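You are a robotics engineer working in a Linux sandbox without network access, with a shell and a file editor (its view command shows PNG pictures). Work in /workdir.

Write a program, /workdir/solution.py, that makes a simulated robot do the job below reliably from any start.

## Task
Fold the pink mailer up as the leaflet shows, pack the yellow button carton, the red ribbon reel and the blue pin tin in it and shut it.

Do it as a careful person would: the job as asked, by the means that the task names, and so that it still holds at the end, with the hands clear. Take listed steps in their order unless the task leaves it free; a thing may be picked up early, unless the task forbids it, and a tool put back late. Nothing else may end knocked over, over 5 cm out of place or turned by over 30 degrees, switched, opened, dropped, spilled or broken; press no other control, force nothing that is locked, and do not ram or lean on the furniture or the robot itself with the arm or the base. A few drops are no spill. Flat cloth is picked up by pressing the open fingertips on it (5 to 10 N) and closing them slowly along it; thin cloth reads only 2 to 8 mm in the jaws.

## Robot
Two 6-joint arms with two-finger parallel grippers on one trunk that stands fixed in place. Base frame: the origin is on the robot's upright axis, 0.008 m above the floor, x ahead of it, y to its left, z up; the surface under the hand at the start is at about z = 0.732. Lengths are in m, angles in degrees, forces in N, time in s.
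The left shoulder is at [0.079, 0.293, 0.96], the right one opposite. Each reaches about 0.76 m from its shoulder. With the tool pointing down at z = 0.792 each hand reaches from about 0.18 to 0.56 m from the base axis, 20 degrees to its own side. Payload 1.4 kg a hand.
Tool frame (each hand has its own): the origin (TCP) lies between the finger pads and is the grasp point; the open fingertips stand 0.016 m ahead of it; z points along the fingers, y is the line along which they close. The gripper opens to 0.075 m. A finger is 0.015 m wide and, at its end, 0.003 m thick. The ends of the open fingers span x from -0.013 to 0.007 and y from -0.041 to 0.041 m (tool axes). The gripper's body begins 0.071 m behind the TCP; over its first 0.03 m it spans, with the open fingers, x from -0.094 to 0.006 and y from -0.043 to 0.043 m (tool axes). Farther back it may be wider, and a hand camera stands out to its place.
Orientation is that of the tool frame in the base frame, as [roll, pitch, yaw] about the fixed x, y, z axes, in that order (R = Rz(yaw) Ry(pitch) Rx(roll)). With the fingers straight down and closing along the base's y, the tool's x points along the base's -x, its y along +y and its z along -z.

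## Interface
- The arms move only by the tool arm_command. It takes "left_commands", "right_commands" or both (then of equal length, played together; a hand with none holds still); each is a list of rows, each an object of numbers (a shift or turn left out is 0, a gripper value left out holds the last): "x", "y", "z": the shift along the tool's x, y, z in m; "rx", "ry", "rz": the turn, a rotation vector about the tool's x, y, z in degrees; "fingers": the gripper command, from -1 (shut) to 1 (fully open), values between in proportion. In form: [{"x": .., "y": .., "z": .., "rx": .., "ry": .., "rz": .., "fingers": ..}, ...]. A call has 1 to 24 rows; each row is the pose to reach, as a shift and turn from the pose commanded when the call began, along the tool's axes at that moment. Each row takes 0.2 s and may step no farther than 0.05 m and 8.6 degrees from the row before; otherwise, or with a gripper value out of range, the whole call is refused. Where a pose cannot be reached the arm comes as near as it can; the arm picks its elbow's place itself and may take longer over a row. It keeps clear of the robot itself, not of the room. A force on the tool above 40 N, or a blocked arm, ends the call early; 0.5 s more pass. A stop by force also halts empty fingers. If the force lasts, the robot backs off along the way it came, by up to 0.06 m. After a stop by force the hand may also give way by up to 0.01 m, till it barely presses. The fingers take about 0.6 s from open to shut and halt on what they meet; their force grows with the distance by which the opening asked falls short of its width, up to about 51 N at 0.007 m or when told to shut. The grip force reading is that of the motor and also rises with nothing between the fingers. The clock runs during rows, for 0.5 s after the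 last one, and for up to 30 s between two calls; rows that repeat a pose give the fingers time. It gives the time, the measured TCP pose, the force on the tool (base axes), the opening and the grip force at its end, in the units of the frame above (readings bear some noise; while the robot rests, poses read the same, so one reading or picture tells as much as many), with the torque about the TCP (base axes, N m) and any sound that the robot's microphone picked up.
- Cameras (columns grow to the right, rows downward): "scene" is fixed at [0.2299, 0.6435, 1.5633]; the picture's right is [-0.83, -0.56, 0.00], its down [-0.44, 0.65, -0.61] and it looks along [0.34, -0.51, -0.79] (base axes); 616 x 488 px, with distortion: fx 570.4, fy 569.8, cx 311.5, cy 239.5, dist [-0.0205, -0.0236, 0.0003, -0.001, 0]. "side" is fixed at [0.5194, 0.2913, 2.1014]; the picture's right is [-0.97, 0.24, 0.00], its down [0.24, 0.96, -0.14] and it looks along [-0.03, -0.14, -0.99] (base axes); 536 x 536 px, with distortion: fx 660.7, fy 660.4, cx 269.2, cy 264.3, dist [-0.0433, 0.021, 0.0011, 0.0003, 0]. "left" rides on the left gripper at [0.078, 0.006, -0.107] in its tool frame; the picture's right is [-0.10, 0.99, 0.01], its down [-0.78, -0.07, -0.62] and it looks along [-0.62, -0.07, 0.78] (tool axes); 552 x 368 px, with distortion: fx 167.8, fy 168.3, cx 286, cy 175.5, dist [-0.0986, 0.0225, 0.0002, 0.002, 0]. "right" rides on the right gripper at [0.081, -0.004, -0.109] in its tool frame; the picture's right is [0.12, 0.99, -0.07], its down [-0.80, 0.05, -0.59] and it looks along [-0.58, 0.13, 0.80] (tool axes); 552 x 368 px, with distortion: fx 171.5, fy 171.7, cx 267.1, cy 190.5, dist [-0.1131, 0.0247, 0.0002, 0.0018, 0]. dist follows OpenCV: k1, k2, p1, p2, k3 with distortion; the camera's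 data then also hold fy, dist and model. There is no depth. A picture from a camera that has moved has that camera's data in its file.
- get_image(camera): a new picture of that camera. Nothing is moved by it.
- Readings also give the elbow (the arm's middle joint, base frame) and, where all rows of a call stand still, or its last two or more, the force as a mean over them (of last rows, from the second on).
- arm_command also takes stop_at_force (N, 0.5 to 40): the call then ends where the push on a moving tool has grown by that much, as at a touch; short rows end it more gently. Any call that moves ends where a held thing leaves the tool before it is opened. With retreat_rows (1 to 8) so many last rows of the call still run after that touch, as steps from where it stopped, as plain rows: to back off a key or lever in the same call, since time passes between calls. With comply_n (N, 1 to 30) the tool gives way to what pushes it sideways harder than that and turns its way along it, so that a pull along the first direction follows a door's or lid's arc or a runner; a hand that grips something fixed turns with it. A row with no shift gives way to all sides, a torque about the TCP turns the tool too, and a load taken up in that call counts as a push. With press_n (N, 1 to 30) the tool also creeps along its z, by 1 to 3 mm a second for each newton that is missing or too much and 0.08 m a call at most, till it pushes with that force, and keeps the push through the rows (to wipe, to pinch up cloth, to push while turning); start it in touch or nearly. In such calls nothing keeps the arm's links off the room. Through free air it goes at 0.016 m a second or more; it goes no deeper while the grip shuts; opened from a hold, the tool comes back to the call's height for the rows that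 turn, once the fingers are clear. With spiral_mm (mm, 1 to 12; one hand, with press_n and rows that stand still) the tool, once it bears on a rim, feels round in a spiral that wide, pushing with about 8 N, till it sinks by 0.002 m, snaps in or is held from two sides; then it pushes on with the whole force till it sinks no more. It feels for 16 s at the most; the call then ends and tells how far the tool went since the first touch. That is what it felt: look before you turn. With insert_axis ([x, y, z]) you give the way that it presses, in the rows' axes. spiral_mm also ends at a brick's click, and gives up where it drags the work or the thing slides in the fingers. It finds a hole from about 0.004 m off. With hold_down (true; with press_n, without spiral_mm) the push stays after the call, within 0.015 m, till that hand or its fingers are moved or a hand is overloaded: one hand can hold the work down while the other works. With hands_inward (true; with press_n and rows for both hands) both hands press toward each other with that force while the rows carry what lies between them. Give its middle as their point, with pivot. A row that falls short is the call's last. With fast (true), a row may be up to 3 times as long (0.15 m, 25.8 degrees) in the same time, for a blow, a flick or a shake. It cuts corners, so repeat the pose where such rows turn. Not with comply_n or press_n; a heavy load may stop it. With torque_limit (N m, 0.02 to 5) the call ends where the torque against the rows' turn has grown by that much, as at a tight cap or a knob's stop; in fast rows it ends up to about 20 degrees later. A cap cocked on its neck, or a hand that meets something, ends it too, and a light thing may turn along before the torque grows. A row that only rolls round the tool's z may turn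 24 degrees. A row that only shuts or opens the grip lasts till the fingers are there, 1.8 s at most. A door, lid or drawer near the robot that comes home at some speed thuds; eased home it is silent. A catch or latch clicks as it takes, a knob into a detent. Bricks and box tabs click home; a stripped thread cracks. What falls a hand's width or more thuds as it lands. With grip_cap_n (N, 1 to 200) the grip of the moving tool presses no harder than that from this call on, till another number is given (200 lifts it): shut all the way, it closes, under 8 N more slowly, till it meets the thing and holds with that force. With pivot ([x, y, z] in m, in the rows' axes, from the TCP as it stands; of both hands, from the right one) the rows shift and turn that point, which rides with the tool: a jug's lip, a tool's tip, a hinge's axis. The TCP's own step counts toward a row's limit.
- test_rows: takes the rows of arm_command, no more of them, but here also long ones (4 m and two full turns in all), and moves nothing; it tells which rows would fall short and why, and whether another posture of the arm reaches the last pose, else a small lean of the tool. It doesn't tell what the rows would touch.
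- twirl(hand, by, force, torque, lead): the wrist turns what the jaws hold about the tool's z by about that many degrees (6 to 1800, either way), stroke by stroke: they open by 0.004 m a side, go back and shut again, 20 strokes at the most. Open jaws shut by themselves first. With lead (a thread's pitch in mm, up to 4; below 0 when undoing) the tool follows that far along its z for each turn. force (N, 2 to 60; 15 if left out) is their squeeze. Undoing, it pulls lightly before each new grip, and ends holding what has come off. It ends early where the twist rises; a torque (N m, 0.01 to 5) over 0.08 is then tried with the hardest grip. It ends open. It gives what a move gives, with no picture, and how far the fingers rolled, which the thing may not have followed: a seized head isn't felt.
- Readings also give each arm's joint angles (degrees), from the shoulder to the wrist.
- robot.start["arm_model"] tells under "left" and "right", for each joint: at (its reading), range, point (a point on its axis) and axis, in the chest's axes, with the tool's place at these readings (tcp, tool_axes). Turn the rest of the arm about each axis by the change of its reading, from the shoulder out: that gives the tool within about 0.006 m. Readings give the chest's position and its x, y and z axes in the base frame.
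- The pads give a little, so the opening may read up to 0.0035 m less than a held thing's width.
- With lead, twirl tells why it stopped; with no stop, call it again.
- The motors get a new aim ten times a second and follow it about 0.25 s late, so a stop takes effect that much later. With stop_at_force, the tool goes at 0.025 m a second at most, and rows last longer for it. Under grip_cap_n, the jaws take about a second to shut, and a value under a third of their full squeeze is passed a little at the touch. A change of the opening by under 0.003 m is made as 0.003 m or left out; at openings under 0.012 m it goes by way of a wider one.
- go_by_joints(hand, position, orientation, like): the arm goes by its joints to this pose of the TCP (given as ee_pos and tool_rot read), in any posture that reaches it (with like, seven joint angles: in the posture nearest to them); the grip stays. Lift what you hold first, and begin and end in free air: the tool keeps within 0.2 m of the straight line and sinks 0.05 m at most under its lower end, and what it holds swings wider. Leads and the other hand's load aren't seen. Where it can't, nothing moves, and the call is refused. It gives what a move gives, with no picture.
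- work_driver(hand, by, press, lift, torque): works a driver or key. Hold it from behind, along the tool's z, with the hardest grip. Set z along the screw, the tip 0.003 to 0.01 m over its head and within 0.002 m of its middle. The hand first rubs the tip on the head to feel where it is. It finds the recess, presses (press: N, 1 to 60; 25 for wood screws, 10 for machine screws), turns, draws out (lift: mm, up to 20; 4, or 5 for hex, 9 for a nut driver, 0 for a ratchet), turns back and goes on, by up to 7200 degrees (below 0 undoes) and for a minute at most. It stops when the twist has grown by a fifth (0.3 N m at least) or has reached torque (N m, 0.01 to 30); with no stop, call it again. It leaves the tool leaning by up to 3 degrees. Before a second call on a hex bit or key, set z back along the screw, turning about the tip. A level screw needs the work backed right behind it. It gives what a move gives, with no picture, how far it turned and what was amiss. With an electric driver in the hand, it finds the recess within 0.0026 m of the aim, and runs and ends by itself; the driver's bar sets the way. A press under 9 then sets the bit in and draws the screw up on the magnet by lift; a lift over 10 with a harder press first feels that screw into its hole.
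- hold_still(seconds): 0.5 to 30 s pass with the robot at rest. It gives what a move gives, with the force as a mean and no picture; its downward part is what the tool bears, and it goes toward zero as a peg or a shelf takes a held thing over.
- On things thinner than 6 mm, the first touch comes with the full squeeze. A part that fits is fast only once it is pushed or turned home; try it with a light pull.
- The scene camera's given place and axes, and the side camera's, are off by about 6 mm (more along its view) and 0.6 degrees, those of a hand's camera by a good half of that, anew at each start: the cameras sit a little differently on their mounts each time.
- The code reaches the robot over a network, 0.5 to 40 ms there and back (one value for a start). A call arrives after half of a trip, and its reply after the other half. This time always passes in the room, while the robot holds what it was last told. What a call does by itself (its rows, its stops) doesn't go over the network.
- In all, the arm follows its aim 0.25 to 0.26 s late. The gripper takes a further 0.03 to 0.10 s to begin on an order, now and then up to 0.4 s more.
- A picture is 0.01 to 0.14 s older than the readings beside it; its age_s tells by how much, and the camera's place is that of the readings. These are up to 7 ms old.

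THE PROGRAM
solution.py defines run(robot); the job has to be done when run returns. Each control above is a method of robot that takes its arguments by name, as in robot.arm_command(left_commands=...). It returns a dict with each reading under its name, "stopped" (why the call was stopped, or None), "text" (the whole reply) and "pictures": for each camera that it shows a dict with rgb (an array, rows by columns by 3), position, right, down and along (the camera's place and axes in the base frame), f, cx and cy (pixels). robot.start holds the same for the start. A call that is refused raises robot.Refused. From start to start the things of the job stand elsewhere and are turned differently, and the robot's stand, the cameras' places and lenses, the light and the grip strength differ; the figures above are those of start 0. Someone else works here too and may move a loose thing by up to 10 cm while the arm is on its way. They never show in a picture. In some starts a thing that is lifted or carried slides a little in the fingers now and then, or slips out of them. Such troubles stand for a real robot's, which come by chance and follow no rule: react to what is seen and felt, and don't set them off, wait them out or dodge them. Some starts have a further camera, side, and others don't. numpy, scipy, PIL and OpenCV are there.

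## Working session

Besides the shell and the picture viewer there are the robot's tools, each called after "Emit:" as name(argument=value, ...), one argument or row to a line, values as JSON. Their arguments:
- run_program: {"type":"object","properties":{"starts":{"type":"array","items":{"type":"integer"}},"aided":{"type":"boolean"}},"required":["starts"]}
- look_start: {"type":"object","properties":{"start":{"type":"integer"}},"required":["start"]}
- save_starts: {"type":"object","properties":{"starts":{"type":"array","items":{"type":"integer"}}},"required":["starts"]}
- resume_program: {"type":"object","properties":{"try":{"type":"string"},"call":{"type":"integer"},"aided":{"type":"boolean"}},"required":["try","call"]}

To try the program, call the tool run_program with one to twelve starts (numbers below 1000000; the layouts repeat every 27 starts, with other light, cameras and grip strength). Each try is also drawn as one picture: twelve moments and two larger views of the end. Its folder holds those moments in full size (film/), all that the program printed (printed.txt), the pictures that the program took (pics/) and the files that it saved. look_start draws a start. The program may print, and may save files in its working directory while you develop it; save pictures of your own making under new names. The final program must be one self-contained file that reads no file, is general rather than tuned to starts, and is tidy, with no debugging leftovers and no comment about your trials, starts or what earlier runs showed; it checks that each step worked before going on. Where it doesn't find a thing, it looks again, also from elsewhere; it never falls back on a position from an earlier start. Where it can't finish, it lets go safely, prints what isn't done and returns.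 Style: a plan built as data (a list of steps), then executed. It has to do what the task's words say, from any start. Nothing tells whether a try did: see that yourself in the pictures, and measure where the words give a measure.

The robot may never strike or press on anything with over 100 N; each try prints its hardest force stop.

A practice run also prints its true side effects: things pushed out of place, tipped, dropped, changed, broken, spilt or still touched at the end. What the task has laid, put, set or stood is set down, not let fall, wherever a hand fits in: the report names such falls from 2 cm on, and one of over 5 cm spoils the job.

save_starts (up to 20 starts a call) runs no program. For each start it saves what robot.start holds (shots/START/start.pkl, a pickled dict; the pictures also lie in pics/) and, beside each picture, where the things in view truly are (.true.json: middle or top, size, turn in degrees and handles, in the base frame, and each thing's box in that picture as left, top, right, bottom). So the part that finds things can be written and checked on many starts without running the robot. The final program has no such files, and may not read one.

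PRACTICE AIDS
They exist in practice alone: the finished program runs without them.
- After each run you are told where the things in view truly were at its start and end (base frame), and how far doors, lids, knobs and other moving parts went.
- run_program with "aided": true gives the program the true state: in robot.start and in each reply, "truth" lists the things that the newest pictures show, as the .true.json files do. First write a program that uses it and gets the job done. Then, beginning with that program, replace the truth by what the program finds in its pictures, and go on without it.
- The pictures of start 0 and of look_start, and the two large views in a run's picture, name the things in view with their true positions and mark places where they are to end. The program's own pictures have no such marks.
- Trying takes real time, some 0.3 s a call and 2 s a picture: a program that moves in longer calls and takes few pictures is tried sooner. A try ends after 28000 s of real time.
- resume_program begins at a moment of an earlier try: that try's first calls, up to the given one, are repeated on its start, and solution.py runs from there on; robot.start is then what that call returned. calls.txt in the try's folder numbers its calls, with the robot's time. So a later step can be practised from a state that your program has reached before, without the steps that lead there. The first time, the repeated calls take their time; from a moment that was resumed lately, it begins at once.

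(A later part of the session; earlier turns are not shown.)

```bash
cd /workdir; cat src/c_mailer.py src/d_vision.py
```

```text
from b_arm import *


# ---------------------------------------------------------------- the mailer

HALF_CARD = 1.5


def die_cut():
    """name -> (parent, point on the crease, crease axis, outline), all on the flat blank."""
    def both(half):
        return half + [(u, -v) for u, v in reversed(half)]

    panels = {
        'base': (None, 0 * X, Z, both([(-59, 93.3), (59, 93.3)])),
        'front': ('base', -59 * X, Y,
                  both([(-59, 90), (-121.3, 90), (-121.3, 10.5), (-113.8, 7.5), (-110.6, 1)])),
        'back': ('base', 59 * X, -Y, both([(59, 90), (122.2, 90)])),
        'lid': ('back', 122.2 * X, -Y, both([(122.2, 82), (236.8, 82)])),
        'tuck': ('lid', 236.8 * X, -Y,
                 both([(236.8, 77), (273, 76.6), (282.5, 73.3), (289.8, 66.5), (293.2, 57)]))}
    for side, sign in zip(HANDS, (1, -1)):
        for name, parent, outline in (
                ('front ear', 'front', [(-62.5, 90), (-62.5, 139.5), (-66, 143), (-103.6, 143),
                                        (-117.7, 118), (-119.3, 90)]),
                ('back ear', 'back', [(62.5, 90), (62.5, 139.5), (66, 143), (104.5, 143),
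                                      (118.5, 118), (120.3, 90)]),
                ('outer', 'base', [(-60.5, 93.3), (-60.5, 156.4), (60.5, 156.4), (60.5, 93.3)]),
                ('top', f'{side} outer', [(-56, 156.4), (-56, 163), (56, 163), (56, 156.4)]),
                ('inner', f'{side} top', [(-56, 163), (-53.4, 222.7), (53.4, 222.7), (56, 163)]),
                ('wing', 'lid', [(125, 82), (127, 92), (133.5, 103.3), (147, 118), (172.6, 134.6),
                                 (211.6, 134.6), (229.8, 82)])):
            panels[f'{side} {name}'] = (parent, sign * outline[0][1] * Y, sign * X,
                                        [(u, sign * v) for u, v in outline])
    return panels


class Blank:
    """The panels' shapes: which panel lies where, points along their edges and inside them."""

    def __init__(self):
        panels = die_cut()
        self.names = list(panels)
        self.creases = [(self.names.index(parent), point, axis)
                        for parent, point, axis, _ in panels.values() if parent]
        self.carries = np.eye(len(panels), dtype=bool)
        for i, (parent, _, _) in enumerate(self.creases, 1):
            self.carries[:, i] |= self.carries[:, parent]
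        self.chart = np.full((1280, 1280), 255, np.uint8)
        edges = []
        for i, (_, _, _, outline) in enumerate(panels.values()):
            cv2.fillPoly(self.chart, [np.int32(np.round(2 * np.array(outline))) + 640], i)
            corners = np.c_[outline, np.zeros(len(outline))]
            sides = np.roll(corners, -1, 0) - corners
            up = unit(cross(corners, sides).sum(0))
            for corner, side in zip(corners, sides):
                count = int(norm(side) / 4)
                edges += [(i, corner + (k + .5) / count * side, cross(unit(side), up))
                          for k in range(count)]
        panel, point, normal = map(np.array, zip(*edges))
        plain = (abs(point[:, 1]) < 222) | (abs(abs(point[:, 0]) - 31) > 15)
        self.panel, self.point, self.normal = panel[plain], point[plain], normal[plain]
        self.cut = self.panel_at(self.point + 1.5 * self.normal) == 255
        grid = np.array(list(product(range(-110, 290, 20), range(-210, 220, 20), [0.])))
        self.inside = grid[self.panel_at(grid) < 255]

    def panel_at(self, points):
        cells = np.clip(2 * points[..., :2] + 640.5, 0, 1279).astype(int)
        return self.chart[cells[..., 1], cells[..., 0]]


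BLANK = Blank()


@dataclass
class Mailer:
    """Where the mailer is, and how far each crease is folded."""
    origin: np.ndarray
    yaw: float
    folds: dict = field(default_factory=lambda: dict.fromkeys(BLANK.names[1:], 0.))

    def folded(self, folds):
        return replace(self, folds={**self.folds, **folds})

    def frames(self):
        """For each panel, the turn and the shift that take it from the flat blank to the room."""
        turns, shifts = [rot(Z, self.yaw)], [self.origin]
        for (parent, point, axis), angle in zip(BLANK.creases, self.folds.values()):
            turns.append(turns[parent] @ rot(axis, angle))
            shifts.append(shifts[parent] + (turns[parent] - turns[-1]) @ point)
        return np.array(turns), np.array(shifts)

    def place(self, panels, points):
        turns, shifts = self.frames()
        return dot(turns[panels], points[:, None]) + shifts[panels]

    def holds(self, point):
        return (abs((point - self.origin) @ rot(Z, self.yaw)) < (59, 90, 63)).all()

    def balls(self):
        points = np.vstack([BLANK.inside, (BLANK.point - 2 * BLANK.normal)[BLANK.cut][::3]])
        panels = np.r_[BLANK.panel_at(BLANK.inside), BLANK.panel[BLANK.cut][::3]]
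        return np.c_[self.place(panels, points), np.full(len(points), 2)]

    def first_hit(self, eye, points, limit=np.inf):
        """The panel seen from the eye toward each point (limit 1: before it); -1 where there is none."""
        turns, shifts = self.frames()
        start = (eye - shifts)[:, None] @ turns
        rays = (points - eye) @ turns
        reach = (HALF_CARD * np.sign(start[..., 2]) - start[..., 2]) / (rays[..., 2] + 1e-9)
        hit = BLANK.panel_at(start + reach[..., None] * rays) == np.arange(len(turns))[:, None]
        hit &= (reach > 0) & (reach < limit)
        return np.where(hit.any(0), np.where(hit, reach, np.inf).argmin(0), -1)
from c_mailer import *


# ---------------------------------------------------------------- seeing the mailer

def ramp(value, low, high):
    return np.clip((value - low) / (high - low), 0, 1)


def pinkness(colour):
    red, blue = colour[..., 0], colour[..., 1]
    return ramp(red, .07, .15) * ramp(red, .85, .7) * ramp(blue, -.22, -.12)


def greyness(colour):
    return ramp(abs(colour[..., :2]).max(-1), .16, .1)


class View:
    """One picture, with the camera's pose and the rods of the arms that may be in its way.

    Colours are kept as log red/green, log blue/green and a little of the log brightness.
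    slack is how far the pose may be off (degrees, millimetres).
    """

    def __init__(self, picture, pose, slack, rods, cast=0):
        self.picture, self.pose, self.slack, self.rods, self.cast = picture, pose, slack, rods, cast
        self.axes, self.eye = pose
        red, green, blue = cv2.split(np.log(
            cv2.GaussianBlur(np.float32(picture['rgb']), (0, 0), .6) + 8))
        self.colour = np.float32(np.dstack([red - green, blue - green, .35 * red]) - cast)

    def project(self, points):
        lens = self.picture
        k1, k2, p1, p2, k3 = lens.get('dist', [0] * 5)
        x, y, depth = np.moveaxis((points - self.eye) @ self.axes, -1, 0)
        x, y = x / np.maximum(depth, 1), y / np.maximum(depth, 1)
        r = np.minimum(x * x + y * y, 9)
        gain = 1 + r * (k1 + r * (k2 + r * k3))
        column = lens['f'] * (x * gain + 2 * p1 * x * y + p2 * (r + 2 * x * x))
        row = lens.get('fy', lens['f']) * (y * gain + p1 * (r + 2 * y * y) + 2 * p2 * x * y)
        sound = (depth > 10) & (r < 9) & (1 + r * (3 * k1 + 5 * k2 * r) > .2)
        return np.where(sound[..., None], np.stack([column, row], -1) + (lens['cx'], lens['cy']), -999)

    def shows(self, pixels):
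        return ((pixels > 4) & (pixels < np.array(self.colour.shape[1::-1]) - 5)).all(-1)

    def sample(self, pixels):
        if not pixels.size:
            return np.zeros(pixels.shape[:-1] + (3,))
        return cv2.remap(self.colour, np.float32(pixels), None, cv2.INTER_LINEAR,
                         borderMode=cv2.BORDER_REPLICATE)

    def colours(self, points):
        """The colour toward each point, and whether the point is in plain sight."""
        pixels = self.project(points)
        return self.sample(pixels[None])[0], self.shows(pixels) & ~self.hidden(points)

    def hidden(self, points):
        """Which points lie behind an arm, or close beside it."""
        start, end, radius = self.rods[:, :3], self.rods[:, 3:6], self.rods[:, 6] + 6
        rays = (points - self.eye)[:, None]
        along = unit(rays)
        offset, span = start - self.eye, end - start
        flat = span - dot(span, along)[..., None] * along
        nearest = offset + np.clip(-dot(offset, flat) / (dot(flat, flat) + 1e-9), 0, 1)[..., None] * span
        depth = np.clip(dot(nearest, along), 0, norm(rays, axis=-1))
        return (norm(nearest - depth[..., None] * along, axis=-1) < radius).any(1)


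class Edges:
    """The points on the mailer's edges that a view should show."""

    def __init__(self, view, mailer, among=slice(None)):
        panel, flat, cut = BLANK.panel[among], BLANK.point[among], BLANK.cut[among]
        turns, shifts = (part[panel] for part in mailer.frames())
        point, out = dot(turns, flat[:, None]) + shifts, dot(turns, BLANK.normal[among, None])
        face, ray = turns[..., 2], unit(point - view.eye)
        lift = -HALF_CARD * np.sign(dot(face, ray)) * np.where(cut & (dot(out, ray) < 0), .4, 1)
        flat, point = flat + lift[:, None] * Z, point + lift[:, None] * face
        across = unit(cross(ray, cross(face, out)))
        across *= np.sign(dot(across, out))[:, None]
        pixel = view.project(point)
        tangent = view.project(point + cross(face, out)) - pixel
        normal = unit(tangent[:, ::-1] * (1, -1))
        scale = dot(view.project(point + across) - pixel, normal)
        normal, scale = normal * np.sign(scale)[:, None], abs(scale) + 1e-6
        behind = mailer.first_hit(view.eye, point + across * (2 + 3 / scale)[:, None])
        keep = view.shows(pixel) & (mailer.first_hit(view.eye, point - 2 * out) == panel)
        crease = abs(dot(mailer.frames()[0][behind, :, 2], face)) < .85
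        keep &= (abs(dot(face, ray)) > .12) & (cut | crease | (behind < 0))
        keep[keep] = ~view.hidden(point[keep])
        self.view, self.panel, self.flat, self.pixel = view, panel[keep], flat[keep], pixel[keep]
        self.normal, self.scale, self.outline = normal[keep], scale[keep], behind[keep] < 0
        self.weight = np.minimum(norm(tangent[keep], axis=1), 1)

    def search(self, reach):
        """Where the picture has each edge, within so many pixels, and how clearly (0 to 1)."""
        steps = np.arange(-2 * reach - 6, 2 * reach + 7) / 2
        colour = self.view.sample(self.pixel[:, None] + steps[:, None] * self.normal[:, None])
        pink, steps = pinkness(colour), steps[5:-5]
        change = norm(colour[:, 6:-4] - colour[:, 4:-6], axis=-1)
        score = change * pink[:, 1:-9] * (1 - self.outline[:, None] * pink[:, 10:])
        best = 1 + (score * (1 - .5 * (steps / (reach + 1)) ** 2))[:, 1:-1].argmax(1)
        rows = np.arange(len(best))
        before, at, after = (change[rows, best + k] for k in (-1, 0, 1))
        fine = np.clip((after - before) / np.maximum(2 * at - before - after, 1e-6), -2, 2) / 4
        return steps[best] + fine, ramp(score[rows, best], .015, .06)


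def fit(mailer, views, slack, reaches):
    """Lays the model's edges on those in the views, and moves the cameras within their slack.

    slack: how far x, y, yaw and each fold may be off. Gives the mailer, the share of its outline
    that is borne out, and how firmly the pictures fix the last camera's pose.
    """
    slack = np.r_[slack, np.repeat([view.slack for view in views], 3)]
    moved = np.zeros(len(slack))
    for view in views:
        view.axes, view.eye = view.pose
    for reach in reaches:
        found = []
        for view in views:
            edges = Edges(view, mailer)
            pixels = int(np.ceil(max(2, reach * np.median(np.r_[edges.scale, .5]))))
            offset, clear = edges.search(pixels)
            weight = clear * edges.weight * np.where(edges.outline, 1, .4 * (reach <= 4))
            found.append((edges, edges.pixel + offset[:, None] * edges.normal, clear, weight, pixels))
        for _ in range(2):
            firm, pull, borne, whole = np.zeros((len(slack),) * 2), np.zeros(len(slack)), 0, 20
            for i, (edges, seen, clear, weight, pixels) in enumerate(found):
                miss, slope = edge_slopes(mailer, edges, seen)
                rows = np.zeros((len(miss), len(slack)))
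                own = slope.shape[1] - 6
                rows[:, np.r_[:own, own + 6 * i:own + 6 * i + 6]] = slope
                weight = .5 * weight / (1 + (miss / (.4 + pixels / 5)) ** 2)
                firm, pull = firm + rows.T * weight @ rows, pull + rows.T @ (weight * miss)
                borne += (edges.weight * edges.outline) @ ((abs(miss) < 2) & (clear > .3))
                whole += edges.weight @ edges.outline
            step = np.linalg.solve(firm * np.outer(slack, slack) + np.eye(len(slack)), pull * slack - moved)
            moved, step = moved + step, step * slack
            folds = {name: angle + more for (name, angle), more in zip(mailer.folds.items(), step[3:])}
            mailer = Mailer(mailer.origin + (*step[:2], 0), mailer.yaw + step[2], folds)
            for view, change in zip(views, step[own:].reshape(-1, 6)):
                view.axes, view.eye = rotation(change[:3]) @ view.axes, view.eye + change[3:]
    return mailer, borne / whole, firm[-6:, -6:]


def edge_slopes(mailer, edges, seen):
    """How far each edge is from where it is seen, and how it moves with the mailer and the camera."""
    view, (turns, shifts) = edges.view, mailer.frames()
    point = mailer.place(edges.panel, edges.flat)
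    pixel = view.project(point)
    slope = np.stack([dot(view.project(point + .1 * e) - pixel, edges.normal) * 10 for e in (X, Y, Z)], 1)
    slope *= view.shows(pixel)[:, None]

    def about(pivot):
        return np.radians(cross(point - pivot, slope))

    folds = [about(turns[i] @ pivot + shifts[i]) @ turns[i] @ axis * BLANK.carries[i, edges.panel]
             for i, (_, pivot, axis) in enumerate(BLANK.creases, 1)]
    return dot(seen - pixel, edges.normal), np.column_stack(
        [slope[:, :2], about(mailer.origin)[:, 2], *folds, -about(view.eye), -slope])


def scan_folds(mailer, views, angles):
    """The mailer with the named folds at whichever of their angles the views bear out best."""
    trials = [mailer.folded(dict(zip(angles, trial))) for trial in product(*angles.values())]
    moving = BLANK.carries[[BLANK.names.index(name) for name in angles]].any(0)[BLANK.panel]
    swept = np.vstack([trial.place(BLANK.panel[moving][::4], BLANK.point[moving][::4]) for trial in trials])
    return trials[np.argmax(sum(support(view, trials, swept) for view in views))]


def support(view, trials, swept):
    """How well each trial's pink area and inner edges agree with the view, around some points."""
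    rays = swept - view.eye
    ahead = unit(rays.mean(0))
    plane = np.linalg.svd(ahead[None])[2][1:]
    flat = rays @ plane.T / np.maximum(rays @ ahead, 30)[:, None]
    cell = max(1.2 / view.picture['f'], np.sqrt(np.ptp(flat, axis=0).prod() / 5000))
    grid = np.stack(np.meshgrid(*(np.arange(c.min(), c.max() + 3 * cell, cell) - cell for c in flat.T)), -1)
    points = (view.eye + norm(rays.mean(0)) * (ahead + grid @ plane)).reshape(-1, 3)
    colour, plain = (part.reshape(grid.shape[:2] + part.shape[1:]) for part in view.colours(points))
    pink, square = pinkness(colour), np.ones((3, 3))
    step = norm(cv2.morphologyEx(colour, cv2.MORPH_GRADIENT, square), axis=-1)
    other = (1 - pink) * (1 - greyness(colour))
    area = plain * (pink - other - .2 * (1 - pink))
    edge = plain * cv2.erode(1 - other, square) * EDGE * (ramp(step, E0, E1) - E2)
    drawn = np.float32([trial.first_hit(view.eye, points).reshape(pink.shape) for trial in trials])
    area *= cv2.dilate(drawn.min(0), square, iterations=2) < 0
    return np.array([area[panels >= 0].sum() + edge[cv2.morphologyEx(panels, cv2.MORPH_GRADIENT, square) > 0].sum()
                     for panels in drawn])


EDGE, E0, E1, E2 = 2, .02, .07, .4


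def scan_place(mailer, views, reach, swing):
    """The mailer shifted and turned to where it covers the most pink."""
    panel = BLANK.panel[::7]
    shape = replace(mailer, origin=0 * Z, yaw=0).place(panel, (BLANK.point - 5 * BLANK.normal)[::7])
    steps = np.arange(-reach, reach + 1, 12)
    origins = mailer.origin + np.array(list(product(steps, steps, [0])))
    best = []
    for yaw in mailer.yaw + np.arange(-swing, swing + 1, 6):
        points = origins[:, None] + shape @ rot(Z, yaw).T
        score = 0
        for view in views:
            pixels = view.project(points)
            colour = view.sample(pixels)
            cover = np.maximum(pinkness(colour), .6 * greyness(colour))
            score = score + np.where(view.shows(pixels), cover, .6).sum(1)
        best.append((score.max(), yaw, origins[score.argmax()]))
    _, yaw, origin = max(best, key=lambda trial: trial[0])
    return replace(mailer, origin=origin, yaw=yaw)
```

```bash
cd /workdir; cat src/e_hand.py src/f_job.py
```

```text
from d_vision import *


# ---------------------------------------------------------------- moving a hand

ROW_TIME = .2
ROW_KEYS = ('x', 'y', 'z', 'rx', 'ry', 'rz', 'fingers')
TRUNK = np.array([(x, y, 832, 20) for x in (110, 150) for y in range(-400, 401, 25)])


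def leaning(yaw, pitch, lean):
    """Tool axes. At yaw 0 the jaws close along v and the camera is toward the robot; at yaw -90
    it is outward. Pitch tips the wrist toward the robot, lean tips it outward."""
    return rot(Y, -pitch) @ rot(X, -lean) @ rot(Z, yaw) @ np.diag([-1, 1, -1])


@dataclass(eq=False)
class Way:
    """A pose of the fingertips, their gap, and the force (N) and torque (N m) to exert there."""
    place: tuple
    axes: np.ndarray
    gap: float = 0
    force: tuple = (0, 0, 0)
    torque: tuple = (0, 0, 0)

    def but(self, shift=0, **changes):
        return replace(self, place=np.add(self.place, shift), **changes)

    def back(self, distance):
        """Drawn back along the fingers, exerting nothing."""
        return Way(self.place - distance * self.axes[:, 2], self.axes, self.gap)

    def turned(self, by, about):
        return replace(self, place=about + rotation(by) @ (self.place - about), axes=rotation(by) @ self.axes)


def one_finger(place, axes, gap, toward, force=0 * Z, torque=0 * Z):
    """The pose with one fingertip at the place and the other on the given side of it."""
    half = np.sign(axes[:, 1] @ toward) * axes[:, 1] * gap / 2
    return Way(place + half, axes, gap, force, cross(force, half) / 1000 + torque)


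PARK = Way((0, 190, 130), leaning(0, 20, 20))


class Hand(Arm):
    """Drives a soft arm: the joints are sent past their aim by as much as they will lag."""

    def __init__(self, job, side):
        super().__init__(job.robot.start, side)
        self.job, self.side, self.sign = job, side, 1 if side == 'left' else -1
        self.mirror = np.diag([1, self.sign, 1])
        self.sent, self.in_step = tool_pose(job.robot.start, side), True
        self.goal, self.readings, self.gap, self.width = self.home, self.home, 75, 75
        self.running, self.load, self.bias = np.zeros((3, 6))
        self.holding = None

    @property
    def other(self):
        return self.job.hands[OTHER[self.side]]

    @property
    def angles(self):
        return self.readings + self.errors['play'] * self.running

    @property
    def frame(self):
        return rot(Z, self.job.frame.yaw) @ self.mirror

    def in_room(self, way):
        return self.job.frame.origin + self.frame @ way.place, self.frame @ way.axes @ self.mirror

    def from_room(self, tip, axes, gap=0):
        return Way((tip - self.job.frame.origin) @ self.frame, self.frame.T @ axes @ self.mirror, gap)

    def here(self):
        return self.from_room(*self.true(self.goal)[:2], self.gap)

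    def posture(self, way):
        """The joint angles that come nearest to a pose, and by how much they miss it."""
        tip, axes = self.in_room(way)
        starts = (np.r_[self.home[:5], roll] for roll in (0, -90, 90))
        return min((self.solve(tip, axes, start) for start in starts), key=lambda found: found[1])

    def rows(self, track):
        """The command for a track of (joint angles, gap, further angles that bear the load)."""
        start, start_axes = self.sent
        rows = []
        for (goal, self.gap, self.load), (coming, _, _) in zip(track, track[1:] + track[-1:]):
            self.running, self.goal = np.clip(self.running + (goal - self.goal) / .15, -1, 1), goal
            haste = (coming - goal) * (0, 0, 0, .8, .6, .6)
            aim = goal + self.load + self.lead(goal, self.running) + haste
            tip, axes, _, _ = self.chain(np.clip(aim, *self.limits + [[.5], [-.5]]))
            self.sent = tip - TIP * axes[:, 2], axes
            row = np.r_[(self.sent[0] - start) @ start_axes / 1000, turn(start_axes.T @ axes),
                        np.clip(self.gap / 37.5 - 1, -1, 1)]
            rows.append(dict(zip(ROW_KEYS, row.tolist())))
        return rows

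    def reach(self, tip, axes, angles):
        angles, miss = self.solve(tip, axes, angles)
        if miss > 10:
            raise Trouble(f'the {self.side} hand cannot reach that far')
        return angles

    def bearing(self, way, angles):
        """How far the joints must be sent past their aim to exert a pose's force and torque."""
        tip, _, pivots, spindles = self.true(angles)
        moments = cross(tip - pivots, self.frame @ way.force) / 1000 + self.sign * self.frame @ way.torque
        return dot(moments, spindles) / STIFFNESS + self.bias

    def track(self, ways, speed=50, spin=35, keep=False):
        """Straight lines through the poses. keep: the bias that was learnt goes on."""
        self.bias = self.bias * keep
        (tip, axes, _, _), angles, gap, load = self.true(self.goal), self.goal, self.gap, self.load
        track = []
        for way in ways:
            end, end_axes = self.in_room(way)
            swing = turn(end_axes @ axes.T)
            time = max(norm(end - tip) / speed, norm(swing) / spin, abs(way.gap - gap) / 100,
                       norm(self.bearing(way, angles) - load) / 45)
            shares = np.linspace(0, 1, int(time / ROW_TIME) + 2)[1:]
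            path = [angles := self.reach(tip + s * (end - tip), rotation(s * swing) @ axes, angles)
                    for s in shares]
            end_load = self.bearing(way, angles)
            track += [(step, gap + s * (way.gap - gap), load + s * (end_load - load))
                      for step, s in zip(path, shares)]
            tip, axes, gap, load = end, end_axes, way.gap, end_load
        return track

    def go(self, *ways, grip=None, **how):
        self.job.play({self: self.track(ways, **how)}, grip)

    def swing(self, way):
        """Through free air to a pose, curving round the mailer, the other arm and the trunk."""
        (tip, axes), start = self.in_room(way), self.true(self.goal)[0]
        change = self.reach(tip, axes, self.posture(way)[0]) - self.goal
        rods = self.other.rods(self.other.angles, self.other.width)
        balls = np.vstack([TRUNK, self.job.mailer.balls()] + [
            np.c_[rods[:, :3] * s + rods[:, 3:6] * (1 - s), rods[:, 6]] for s in np.linspace(0, 1, 6)])

        def path(bulge, shares):
            for s in shares:
                angles = self.goal + s * change
                place = start + s * (tip - start) + np.sin(np.pi * s) * self.frame @ bulge
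                yield self.solve(place, self.true(angles)[1], angles)[0]

        def risk(bulge):
            return norm(bulge) + sum(max(0, 25 - clearance(self.rods(angles, way.gap), balls)) ** 2
                                     for angles in path(bulge, np.arange(.1, 1, .115)))

        bulge = 0 * Z if risk(0 * Z) < 50 else min(product((0, -50), (0, 60), (0, 60)), key=risk)
        count = max(*abs(change) / (6, 6, 6, 7, 7, 9), norm(tip - start) / 35) + norm(bulge) / 25 + 3
        shares = (1 - np.cos(np.linspace(0, np.pi, int(count))[1:])) / 2
        self.bias = 0 * self.bias
        self.job.play({self: [(angles, self.gap + s * (way.gap - self.gap), (1 - s) * self.load)
                              for angles, s in zip(path(bulge, shares), shares)]})

    def creep(self, way):
        """Comes to a pose with every joint running one way, and takes out the lag on the way."""
        end = self.reach(*self.in_room(way), self.goal)
        change, run_up = end - self.goal, np.array([.4, .4, .4, .8, .8, .8])
        far = end - np.sign(change) * np.maximum(abs(change), 2.5 * run_up)
        near = end - np.sign(change) * np.maximum(.35 * abs(change), run_up)
        path = np.r_[np.linspace(self.goal, far, 3)[1:], np.linspace(far, near, 6)[1:]]
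        self.job.play({self: [(angles, way.gap, 0 * end) for angles in path]})
        self.bias = np.clip(self.goal - self.angles, -2 * run_up, 2 * run_up)
        self.job.play({self: [(near + s * (end - near), way.gap, s * self.bias) for s in (.25, .5, .75, 1)]})

    def follow(self, ways, limit=12, within=5, grip=None):
        """Goes from pose to pose against a load, leaning in by as much as the fingertips lag."""
        for way in ways:
            for _ in range(4):
                self.go(way, speed=60, keep=True, grip=grip)
                lag, (tip, _, pivots, spindles) = self.goal - self.angles, self.true(self.angles)
                give = np.hstack([cross(spindles, tip - pivots), 50 * spindles]) / 1000 / STIFFNESS[:, None]
                if norm(np.linalg.lstsq(give, self.load + lag, rcond=.02)[0][:3]) > limit:
                    raise Trouble(f'the {self.side} hand is caught on something')
                self.bias = self.bias + .6 * lag
                if norm(self.true(self.goal)[0] - tip) < within:
                    break
                self.running = np.clip(self.running + lag / .3, -1, 1)

    def press(self, way, force):
        self.go(way, *(way.but(force=-share * force * Z) for share in (.3, .65, 1)))
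        self.running = 0 * self.running
        self.job.play({self: [(self.goal, self.gap, self.load)]})

    def park(self):
        if norm(self.here().place - PARK.place) > 15:
            self.swing(PARK)
        if not self.in_step:
            self.job.take(self.job.robot.go_by_joints(
                hand=self.side, position=(self.sent[0] / 1000).tolist(),
                orientation=Rotation.from_matrix(self.sent[1]).as_euler('xyz', degrees=True).tolist()))
            self.in_step = True

    def let_go(self):
        """Stops pushing, opens the jaws if they hold something, backs off and parks."""
        here = self.here()
        free = here.but(gap=min(self.width + 30, 75) if self.width > self.gap + 1 else self.gap)
        self.holding = None
        with suppress(Trouble):
            self.go(here, here, free, free.back(95), speed=100)
        self.park()
from e_hand import *


# ---------------------------------------------------------------- the robot and what it knows

class Job:
    """Both hands, the cameras, and the mailer as it was last seen."""

    def __init__(self, robot):
        self.robot = robot
        self.hands = {side: Hand(self, side) for side in HANDS}
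        self.poses = {name: pose_of(picture) for name, picture in robot.start['pictures'].items()}
        self.casts = dict.fromkeys(self.poses, 0)
        self.mailer = self.frame = self.table = None
        self.loose = set()      # the creases that are broken in and free to swing
        self.clicks = 0

    def take(self, reply):
        for side, hand in self.hands.items():
            hand.readings = np.array(reply[f'{side}_joint angles'])[JOINTS]
            hand.width = 1000 * reply[f'{side}_grip_width']
        self.clicks += str(reply.get('heard')).count('click')
        return reply

    def wait(self, seconds):
        self.take(self.robot.hold_still(seconds=seconds))

    def command(self, tracks, grip):
        before = {hand: dict(vars(hand)) for hand in tracks}
        rows = {f'{hand.side}_commands': hand.rows(track) for hand, track in tracks.items()}
        try:
            return self.take(self.robot.arm_command(**rows, fast=True, **{'grip_cap_n': grip} if grip else {}))
        except self.robot.Refused as refusal:
            for hand, state in before.items():
                vars(hand).update(state)
            raise Trouble(str(refusal)) from refusal

    def play(self, tracks, grip=None):
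        """Runs the hands' tracks together."""
        count, done = max(map(len, tracks.values())), 0
        tracks = {hand: track + track[-1:] * (count - len(track)) for hand, track in tracks.items()}
        while done < count:
            reply = self.command({hand: track[done:done + 24] for hand, track in tracks.items()}, grip)
            stopped = reply['stopped'] or next((key for key in reply if 'out of reach' in key), None)
            if not stopped:
                done += 24
                continue
            for side, hand in self.hands.items():
                hand.sent, hand.in_step = tool_pose(reply, side), False
                tracks.setdefault(hand, [(hand.goal, hand.gap, hand.load)] * count)
            if 'left the tool' not in stopped:
                for hand in tracks:
                    hand.goal, (hand.load, hand.bias) = hand.angles, np.zeros((2, 6))
                raise Trouble(stopped)
            done += int(stopped.split()[3]) - 1

    def view(self, name, slack=None):
        picture = self.robot.get_image(camera=name)['pictures'][name]
        rods = np.vstack([hand.rods(hand.angles, hand.width)[2 * (side == name):]
                          for side, hand in self.hands.items()])
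        if name in self.hands:
            pose, usual = self.hands[name].camera(self.hands[name].angles), (.4, 1.2)
        else:
            pose, usual = self.poses[name], (.02, .3)
        return View(picture, pose, slack or usual, rods, self.casts[name])

    def expect(self, folds):
        self.mailer = self.mailer.folded(folds)
        self.loose |= set(folds)

    def look(self, *scans):
        """Finds the mailer anew. Each scan names folds that are in doubt, with the angles to try."""
        views = [self.view(name) for name in self.poses]
        slack = np.r_[10, 10, 5, [4 * (name in self.loose) for name in self.mailer.folds]]

        def recognise(mailer):
            mailer, quality, _ = fit(mailer, views, slack, (16, 10, 6, 4, 2))
            for scan in scans:
                mailer, quality, _ = fit(scan_folds(mailer, views, scan), views, slack, (10, 6, 4, 2))
            return mailer, quality

        found = recognise(self.mailer)
        if found[1] < .6:
            found = max(found, recognise(scan_place(self.mailer, views, 120, 36)), key=lambda f: f[1])
        if found[1] < .35:
            raise Trouble('the mailer is not in sight')
        self.mailer = self.frame = found[0]
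        return views

    def check(self, margin=12):
        """Looks once more just before a touch, in case the mailer has been moved."""
        before = self.frame
        self.look()
        if norm(self.frame.origin - before.origin) + 2 * abs(self.frame.yaw - before.yaw) > margin:
            raise Trouble('the mailer has been moved')
```

```bash
cd /workdir; cat src/g_survey.py src/h_walls.py
```

```text
from f_job import *


# ---------------------------------------------------------------- getting to know the place

FIRST_GUESS = Mailer(np.array([400., 130., 740.]), 0)

# Poses like those of the work, from which a hand's camera sights the blank: u, v, w, yaw, pitch, lean.
SIGHTS = [(0, 130, 190, 0, 0, 0), (-10, 90, 110, 0, 25, 0), (0, 140, 95, 0, 20, 38),
          (-50, 120, 100, 55, 10, 30), (60, 110, 100, 60, -5, 30), (20, 80, 130, 70, 25, 50),
          (90, 40, 150, 0, 25, 40), (30, 20, 100, 0, 0, 35), (-30, 20, 130, -90, -15, 25),
          (-50, 40, 100, -90, 0, 8), (60, 90, 100, -90, 5, 0), (50, 100, 110, -70, 45, 0),
          (40, 60, 170, -90, 50, 50), (0, 0, 120, -90, 10, 55), (-60, 30, 95, -90, 20, 35),
          (-20, 150, 130, -45, 10, 10)]
FAR_SIGHTS = {'left': [],
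              'right': [(150, 260, 120, -30, 35, 0), (60, 330, 100, 50, 20, 0), (0, 300, 130, 0, 10, 0)]}


def find_blank(job):
    """Finds the flat blank. From here on it is the measure of the room, and of the colours."""
    views = [job.view(name, (4, 10) if name in HANDS else (.6, 8)) for name in job.poses]
    guess = scan_place(FIRST_GUESS, views, 180, 66)
    mailer, quality, _ = fit(guess, views, np.r_[30, 30, 10, np.zeros(16)], (40, 30, 20, 12, 8, 4, 2))
    if quality < .5:
        job.frame = FIRST_GUESS
        raise Trouble('the blank is not in sight')
    job.mailer = job.frame = mailer
    points = mailer.place(BLANK.panel_at(BLANK.inside), BLANK.inside)
    for name, view in zip(job.poses, views):
        colour, plain = view.colours(points)
        if plain.sum() > 15:
            job.casts[name] = .7 * (np.median(colour[plain], axis=0) - (.25, .08, 0)) * (1, 1, 0)


def sight(job, name, slack):
    """A view with its camera's pose taken from the blank, and how firm that is; None if in doubt."""
    view = job.view(name, slack)
    _, quality, firm = fit(job.mailer, [view], np.zeros(19), (40, 28, 18, 10, 6, 4, 2, 2))
    return view, firm if quality > .6 else None


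def calibrate(job):
    """Learns where the hands and all cameras truly are, and where the table is free."""
    find_blank(job)
    blank, views = job.mailer, []
    job.frame = Mailer(np.clip(blank.origin, (370, 60, 0), (410, 120, np.inf)), 0)
    for hand in reversed(job.hands.values()):
        hand.swing(PARK.but((0, 50, 60)))
    for side, hand in job.hands.items():
        sights, poses = [], SIGHTS + FAR_SIGHTS[side]
        for pose in poses:
            hand.swing(Way(pose[:3], leaning(*pose[3:]), 75))
            view, firm = sight(job, side, (4, 20))
            if firm is not None:
                doubt = np.linalg.inv(firm + .01 * np.eye(6)) + np.diag(np.repeat([.18, .7], 3) ** 2)
                weights = np.linalg.cholesky(np.linalg.inv(doubt)).T
                sights.append((hand.readings, hand.running, view.axes, view.eye, weights))
                views.append(view)
                hand.calibrate(sights)
        if len(sights) < len(poses) / 2 or hand.calibrate(sights) > 2:
            raise Trouble(f'what the {side} camera saw does not agree')
        hand.swing(PARK.but((0, 50, 60)))
    for name in job.poses.keys() - HANDS:
        view, firm = sight(job, name, (.8, 12))
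        job.poses[name] = view.axes, view.eye
        if firm is None:
            del job.poses[name]
    job.table, job.frame = Table(blank, views), blank
    job.check(4)


class Table:
    """Maps of how far each place is from the table's edge, and from the things that stand on it."""
    CELL, CORNER, SIZE = 6, np.array([100, -450]), (130, 190)

    def __init__(self, blank, views):
        cells = np.indices(self.SIZE).reshape(2, -1).T * self.CELL + self.CORNER
        points = np.c_[cells, np.full(len(cells), blank.origin[2])]
        under = BLANK.panel_at((points - blank.origin) @ rot(Z, blank.yaw)) < 255
        free = 0
        for view in views:
            colour, plain = view.colours(points)
            beside = plain & self.grown(under, 4).ravel() & ~under
            if beside.any():
                bare = norm((colour - np.median(colour[beside], axis=0))[:, :2], axis=1) < .15
                free = free + plain * (bare - .3)
        free = self.grown(under, 1) | (free.reshape(self.SIZE) > .5)
        _, parts = cv2.connectedComponents(np.uint8(~self.grown(~free, 1)))
        free = self.grown(parts == self.at(parts, blank.origin), 1)
        hull = cv2.convexHull(cv2.findNonZero(np.uint8(free)))
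        top = cv2.fillConvexPoly(np.zeros(self.SIZE, np.uint8), hull, 1)
        self.to_edge = self.depth(top > 0)
        self.to_things = self.depth(free | (np.cumsum(top, axis=0) < 8))

    def grown(self, cells, count):
        return cv2.dilate(np.uint8(cells).reshape(self.SIZE), np.ones((3, 3)), iterations=count) > 0

    def depth(self, cells):
        """How far inside the cells each place is; below 0 outside them."""
        inside, outside = (cv2.distanceTransform(np.uint8(part), cv2.DIST_L2, 5) for part in (cells, ~cells))
        return self.CELL * (inside - outside - cells + .5)

    def at(self, cells, points):
        index = np.clip((points[..., :2] - self.CORNER) / self.CELL + .5, 0, np.subtract(self.SIZE, 1))
        return cells[tuple(np.moveaxis(index.astype(int), -1, 0))]

    def best_spot(self, mailer, needs):
        """Where the mailer stands on the table, clear of all else, and meets the needs best."""
        shape = replace(mailer, origin=0 * Z, yaw=0).balls()[:, :3]
        base, room = shape[(abs(shape) < (125, 95, 3)).all(1)], np.array(needs.room)

        def gaps(chart, points, spot):
            return self.at(chart, points @ rot(Z, spot[2]).T + spot)

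        def cost(spot):
            x, y, yaw = spot
            halfway = np.add(spot, (*mailer.origin[:2], mailer.yaw)) / 2
            lacks = np.r_[(18 - gaps(self.to_things, shape, spot).min()) / 2,
                          (6 - gaps(self.to_things, shape, halfway).min()) / 2,
                          -gaps(self.to_edge, base, spot).min() / 2,
                          (room[:, 2] - gaps(self.to_things, room, spot)) / 7]
            return norm(np.r_[(x - 380) / 10, (y - needs.y) / 25, (yaw - y / 25) / 3, np.maximum(lacks, 0)])

        x, y, yaw = min(product(range(345, 471, 7), range(0, 281, 8), range(-12, 29, 4)), key=cost)
        return replace(mailer, origin=np.array([x, y, mailer.origin[2]]), yaw=yaw)


@dataclass
class Needs:
    """What a stage of the work asks of the mailer's place: the best y, and circles (u, v, radius) kept free."""
    y: float
    room: list


FOR_END_WALLS = Needs(90, [(250, 170, 90), (0, 200, 55), (-12, -235, 25)])
FOR_SIDE_WALL = {'right': Needs(100, [(-12, -235, 35), (-59, 190, 45)]),
                 'left': Needs(130, [(-20, 300, 85), (40, 300, 75), (-59, -150, 20)])}
FOR_LID = Needs(20, [(-45, -80, 65), (45, -80, 65), (0, 200, 80)])


def reaching(hand, place):
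    """Shut fingertips at a place in the mailer's frame, leaning as that distance asks."""
    tip = hand.job.frame.origin + hand.frame @ place
    x, y, _ = tip - hand.pivots[0]
    pitch = interp(np.hypot(x, y), (180, 380, 670), (-18, 10, 44))
    return hand.from_room(tip, rot(Z, np.degrees(np.arctan2(y, x))) @ leaning(0, pitch, 0))


def slide_blank(job):
    """Slides the blank to the best spot with a fingertip on each side flap."""
    blank, spot, hands = job.mailer, job.table.best_spot(job.mailer, FOR_END_WALLS), job.hands.values()

    def apart(a, b):
        return norm(a.origin - b.origin) + 2.4 * abs(a.yaw - b.yaw)

    def both(height, push=0):
        job.play({hand: hand.track([reaching(hand, (0, 135, height)).but(force=-push * Z)]) for hand in hands})

    if apart(blank, spot) < 25:
        return
    for hand in hands:
        hand.swing(reaching(hand, (0, 135, 35)))
    job.check()
    both(0)
    both(0, 7)
    ways = {hand: [] for hand in hands}
    for share in np.linspace(0, 1, int(apart(blank, spot) / 20) + 2):
        job.frame = Mailer(blank.origin + share * (spot.origin - blank.origin),
                           blank.yaw + share * (spot.yaw - blank.yaw))
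        for hand in hands:
            ways[hand].append(hand.in_room(reaching(hand, (0, 135, 0))))
    for hand in hands:
        path = [hand.from_room(*pose) for pose in ways[hand]]
        ways[hand] = [b.but(force=2.8 * unit(b.place - a.place) - 7 * Z) for a, b in zip(path, path[1:])]
    job.play({hand: hand.track(ways[hand], speed=35) for hand in hands})
    both(0)
    both(40)
    job.mailer = spot
    job.look()
    if apart(job.mailer, spot) > 25:
        return 'the blank did not slide all the way'
from g_survey import *


# ---------------------------------------------------------------- holding the mailer

ON_BASE = Way((30, 15, 1), leaning(0, 0, 35))
ON_FLAP = Way((0, 128, 1), leaning(0, 10, 38))
ON_BACK = Way((100, 50, 1), leaning(-90, 10, 38))
CLAMP = Way((-59, 35, 24), leaning(-90, 0, 43))


def hold(hand, way):
    """Holds the mailer down with the fingertips, or by its front wall; with None, lets go of it."""
    if hand.holding is way:
        return
    if hand.holding:
        hand.let_go()
        hand.job.look()
    if way in (ON_BASE, ON_FLAP, ON_BACK):
        hand.swing(way.back(70))
        hand.job.check()
        hand.go(way.back(15), speed=120)
        hand.press(way, 20)
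    elif way:
        around = way.but((-6, 0, 0), gap=50)
        hand.swing(around.back(95))
        hand.job.check()
        hand.go(around, speed=80)
        hand.go(way.but(gap=12), way, grip=25)
        if not 1 < hand.width < 8:
            raise Trouble('the front wall is not between the fingers')
        hand.press(way, 12)
        hand.job.expect({'front': 90})
    if way:
        hand.holding = way
        hand.job.look()


def make_room(hand, needs):
    """The other hand moves the mailer by its front wall to where the next stage goes best."""
    job = hand.job
    job.mailer = job.frame = job.table.best_spot(job.mailer, needs)
    hand.other.go(CLAMP.but(Z), speed=40, spin=15)
    job.look()


# ---------------------------------------------------------------- front wall, back wall and ears

SETTING_TIME = 5    # a crease takes its set while it is held overfolded


def lift_front(hand):
    """One finger stands inside the front crease while the other hooks the flat wall's edge up."""
    def at(height, tilt=-4.5, gap=75, push=0, twist=0):
        axes = rot(Y, tilt) @ leaning(-90, 0, 8)
        return one_finger(np.array([-52, 50, height]), axes, gap, -X, -push * Z, twist * Y)

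    hand.swing(at(48))
    hand.job.check()
    hand.go(at(22))
    hand.creep(at(1))
    hand.running = 0 * hand.running
    hand.go(*(at(0, push=24 * share, twist=-.45 * share) for share in (.2, .55, 1)), keep=True)
    hand.go(at(0, gap=66, push=24, twist=-.45).but(gap=54), keep=True, grip=15)
    hand.go(*(at(1 + tilt / 25, tilt, 66 - tilt / 15, 24 - tilt / 8, .3).but(gap=54)
              for tilt in (8, 18, 28, 38)), keep=True, speed=200, spin=50)
    if hand.width > 56:
        hand.job.wait(2)
    hand.go(at(2, 22, 62, 10).but(gap=54), at(2, 22, 75, 3), at(25, 22), at(60, 0), speed=60)
    hand.job.expect({'front': 0})
    hand.job.look({'front': range(0, 40, 2)})


def fold_front(hand):
    """Gets a finger under the front wall's lifted edge and sweeps the wall well past upright."""
    def at(u, w, gap=50, force=0 * Z):
        return one_finger(np.array([u, 25, w]), leaning(-90, 20, 30), gap, X, force)

    def on_wall(radius, angle, inward=0, push=0, deep=0):
        u, _, w = -59 * X + rot(Y, angle) @ (-radius, 0, -1) + deep * np.array([.34, 0, -.94])
        return at(u, w, 40, rot(Y, angle) @ (inward, 0, push))

    hand.swing(at(-130, 50))
    hand.go(at(-130, 20), at(-128, 4))
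    hand.follow([on_wall(62, angle, 2, 2.5, 13) for angle in range(22, 71, 12)]
                + [on_wall(48, angle, 0, 4) for angle in range(85, 131, 15)])
    hand.follow([on_wall(48, 142, 0, 5)], within=2.5)
    hand.job.wait(SETTING_TIME)
    hand.go(*(on_wall(48, angle) for angle in (130, 110, 90)), at(-75, 46), at(-80, 90), speed=70)
    hand.park()
    hand.job.expect({'front': 82})
    hand.job.look({'front': range(0, 110, 5)})


def lift_back(hand):
    """Pins the back wall while the other hand raises the base, so that the crease takes a set."""
    def raised(angle, pull=0):
        return CLAMP.turned(angle / 4 * Y, -59 * X).but(118 * (X - rot(Y, angle) @ X), force=pull * rot(Y, angle) @ Z)

    clamp = hand.other
    clamp.go(CLAMP, raised(hand.job.mailer.folds['back']), grip=45)
    hold(hand, ON_BACK)
    clamp.go(*(raised(angle, 1.5) for angle in range(10, 71, 10)), speed=70)
    hand.job.wait(SETTING_TIME)
    clamp.go(*(raised(angle) for angle in (58, 47, 36)), speed=70)
    hand.let_go()
    clamp.go(*(raised(angle) for angle in (22, 10)))
    clamp.press(CLAMP, 12)
    hand.job.expect({'back': 33, 'lid': 0})
    hand.job.look({'back': range(0, 60, 2)})


def behind_lid(angle, radius, v=58, push=0, above=0):
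    """A fingertip behind the back wall or the lid, while these stand at the given angle."""
    place = 59 * X + rot(Y, -angle) @ (radius, v, above + interp(angle, (20, 90), (-25, -3)))
    return Way(place, leaning(0, interp(angle, (20, 100), (25, 0)), 42), 0, push * rot(Y, -angle) @ Z)


def fold_back(hand):
    """Raises the back wall by the lid, and overfolds it from near its crease."""
    hand.job.look({'back': range(12, 90, 2)})
    now = hand.job.mailer.folds['back'] - 3
    hand.swing(behind_lid(now, 196, 105, above=70))
    hand.go(behind_lid(now, 196, 105), behind_lid(now, 196),
            *(behind_lid(angle, 206 - angle / 3, push=1.2) for angle in range(30, 91, 10) if angle > now),
            speed=80)
    hand.go(behind_lid(102, 165, 58, 1.5), behind_lid(115, 120, 58, 2), behind_lid(122, 80, 50, 3), speed=60)
    hand.go(behind_lid(130, 56, 30, 3))
    hand.follow([behind_lid(141, 55, 30, 4)], limit=18, within=4)
    hand.job.wait(SETTING_TIME)
    hand.go(behind_lid(128, 55, 30), behind_lid(118, 90, 50), behind_lid(108, 150), behind_lid(95, 175),
            behind_lid(76, 175), behind_lid(70, 190, 190), speed=80)
    hand.park()
    hand.job.expect({'back': 81, 'lid': 0})
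    hand.job.look({'back': range(10, 100, 2)})


def fold_ear(hand, wall):
    """Sweeps an ear inward round its upright crease."""
    rear = 1 if wall == 'back' else -1

    def at(angle, push=0):
        swung = rot(Z, rear * angle)
        place = (61 * rear, 90, interp(angle, (0, 90), (14, 18))) + swung @ (3.5 * rear, 42, 0)
        pitch = interp(angle, (0, 70, 150), (-8, 4, 22) if wall == 'back' else (12, 4, -6))
        return Way(place, leaning(interp(angle, (0, 120), (55, 70)), pitch, 30), 0, -push * rear * swung @ X)

    beside = at(0).but(20 * rear * X)
    hand.swing(Way((0, 175, 60), leaning(55, 10, 30)))
    hand.go(beside.but((-30 * rear, 36, 25)), beside.but((0, 30, 5)), beside, speed=90)
    hand.follow([at(angle, 1.1) for angle in range(0, 101, 20)], limit=9)
    hand.follow([at(angle, 1) for angle in (120, 138, 150)], limit=9, within=3)
    hand.job.wait(SETTING_TIME)
    hand.go(*(at(angle) for angle in (135, 115, 95, 80)), at(80).but((-5, 60, 40)), speed=70)
    hand.park()
    hand.job.expect({f'{hand.side} {wall} ear': 88})
    hand.job.look({wall: range(60, 93, 3)}, {f'{hand.side} {wall} ear': range(0, 111, 6)})


# ---------------------------------------------------------------- the side walls

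def straighten_back(hand):
    """The ears have pushed the back wall outward; a push on the lid sets it upright again."""
    now = hand.job.mailer.folds['back'] - 5
    hand.swing(behind_lid(now, 195, 170))
    hand.go(behind_lid(now, 195), behind_lid(85, 195, push=.5), behind_lid(98, 195, push=.5),
            behind_lid(98, 195, push=.5), behind_lid(74, 195), behind_lid(74, 195, 170), speed=90)
    hand.park()
    hand.job.look({'back': range(60, 97, 2)})


def under_flap(outer, bend, push=0):
    """A finger behind the inner wall, with the outer wall raised and the inner one bent so far."""
    def toward(angle):
        return rot(X, angle) @ Y

    inner = outer + bend
    ridge = (-12, 93.3, 0) + 63.1 * toward(outer) + 6.6 * toward(outer + bend / 2)
    axes = leaning(0, 24, interp(inner, (60, 130, 200, 250), (40, 25, 15, 0)))
    at_edge = ridge + 60 * toward(inner) + 22 * axes[:, 2] * (0, 1, 1) - 9 * toward(140)
    on_face = ridge + 40 * toward(inner) - interp(inner, (150, 220), (4.5, 1.5)) * toward(inner + 90)
    place = np.maximum(at_edge + ramp(inner, 50, 80) * (on_face - at_edge), (-99, 0, 3))
    gap = interp(inner, (110, 170), (0, 72)) if inner < 190 else 95 - place[1] + interp(inner, (190, 230), (14, 0))
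    return one_finger(place, axes, gap, Y, push * toward(inner + 90))


def raise_flat_side(hand):
    """The other hand tips the mailer sideways, so that a finger gets under the flap."""
    low = under_flap(10, 8)
    hand.swing(low.but((0, 30, 50)))
    hand.other.go(CLAMP.turned(-8 * X, 100 * Y), speed=30, spin=10)
    hand.go(low.but((0, 28, 8)), low)
    hand.other.go(CLAMP, speed=30, spin=10)
    hand.other.press(CLAMP, 12)
    stages = (16, 16), (24, 24), (35, 30), (50, 34), (65, 36), (80, 40), (90, 48), (90, 65), (90, 80), (90, 95)
    hand.follow([under_flap(*stage, 1.5) for stage in stages], grip=45)


def raise_curled_side(hand, now):
    """A flap that has been rolled and has sprung back is raised by its outer wall."""
    def at(angle, push=0):
        lean, gap = (interp(angle, (50, 90), span) for span in ((42, 17), (72, 52)))
        place = (-12, 93.3, 0) + rot(X, angle) @ (0, 55, -3)
        return one_finger(place, leaning(0, 24, lean), gap, -Y, push * rot(X, angle) @ Z)

    hand.swing(at(now - 14).but((0, 30, 55)))
    hand.go(at(now - 14).but((0, 20, 5)), at(now - 14))
    hand.follow([at(angle, 2) for angle in np.linspace(now, 90, 5)], grip=45)


def roll_side(hand):
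    """Raises a side wall, rolls its inner half over the ears and works the tabs into their slots."""
    job, (outer, top, inner) = hand.job, (f'{hand.side} {part}' for part in ('outer', 'top', 'inner'))

    def pinch(lean=0, twist=0, push=0, gap=0):
        return Way((-9, 89.4 - .27 * lean, 32), leaning(0, 24, lean), gap, -push * Z, twist * X)

    def rolled(lean, share=1):
        return pinch(-lean, share * interp(lean, (0, 4, 24), (.6, 1.2, 2.4)), share * 12)

    if job.mailer.folds[outer] < 20:
        raise_flat_side(hand)
    else:
        raise_curled_side(hand, job.mailer.folds[outer])
    job.clicks = 0
    hand.follow([under_flap(90, bend, 1.5) for bend in (110, 125, 140, 152)])
    hand.go(pinch(), pinch(), pinch(), grip=35)
    for rock in 8, 12, 15:
        hand.go(pinch(0, 0, 4), pinch())
        if hand.width > 11.5:
            hand.go(pinch(rock, -rock / 10), pinch(rock, -rock / 10))
            hand.go(pinch())
        for lean in range(0, 19, 3):
            hand.go(rolled(lean), spin=10)
            if job.clicks > 1:
                break
        if job.clicks > 1:
            break
    hand.go(rolled(lean + 3), rolled(lean + 6), spin=10)
    job.wait(SETTING_TIME)
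    for share in .65, .35, .1:
        hand.go(rolled(lean + 3, share), grip=35 * share)
    free = rolled(lean + 3, 0).but(gap=36)
    hand.go(free, pinch(gap=36), pinch(gap=36).but(60 * Z), speed=80, grip=35)
    hand.park()
    job.expect({outer: 90, top: 80, inner: 100})
    job.look({outer: (0, 25, 50, 90), top: (0, 50, 80), inner: (0, 55, 100)})


def lock_side(hand):
    """Presses on a side wall's ridge, so that its tabs are right home."""
    ridge = Way((-8, 90, 67), leaning(-90, 17, -3))
    hand.swing(ridge.but(18 * Z))
    hand.creep(ridge)
    for push in (12, 22, 30):
        hand.go(ridge.but(-2 * Z, force=-push * Z), keep=True)
    hand.go(ridge.but(force=-15 * Z), ridge, ridge.but(40 * Z))
    hand.park()
    hand.job.look()
```

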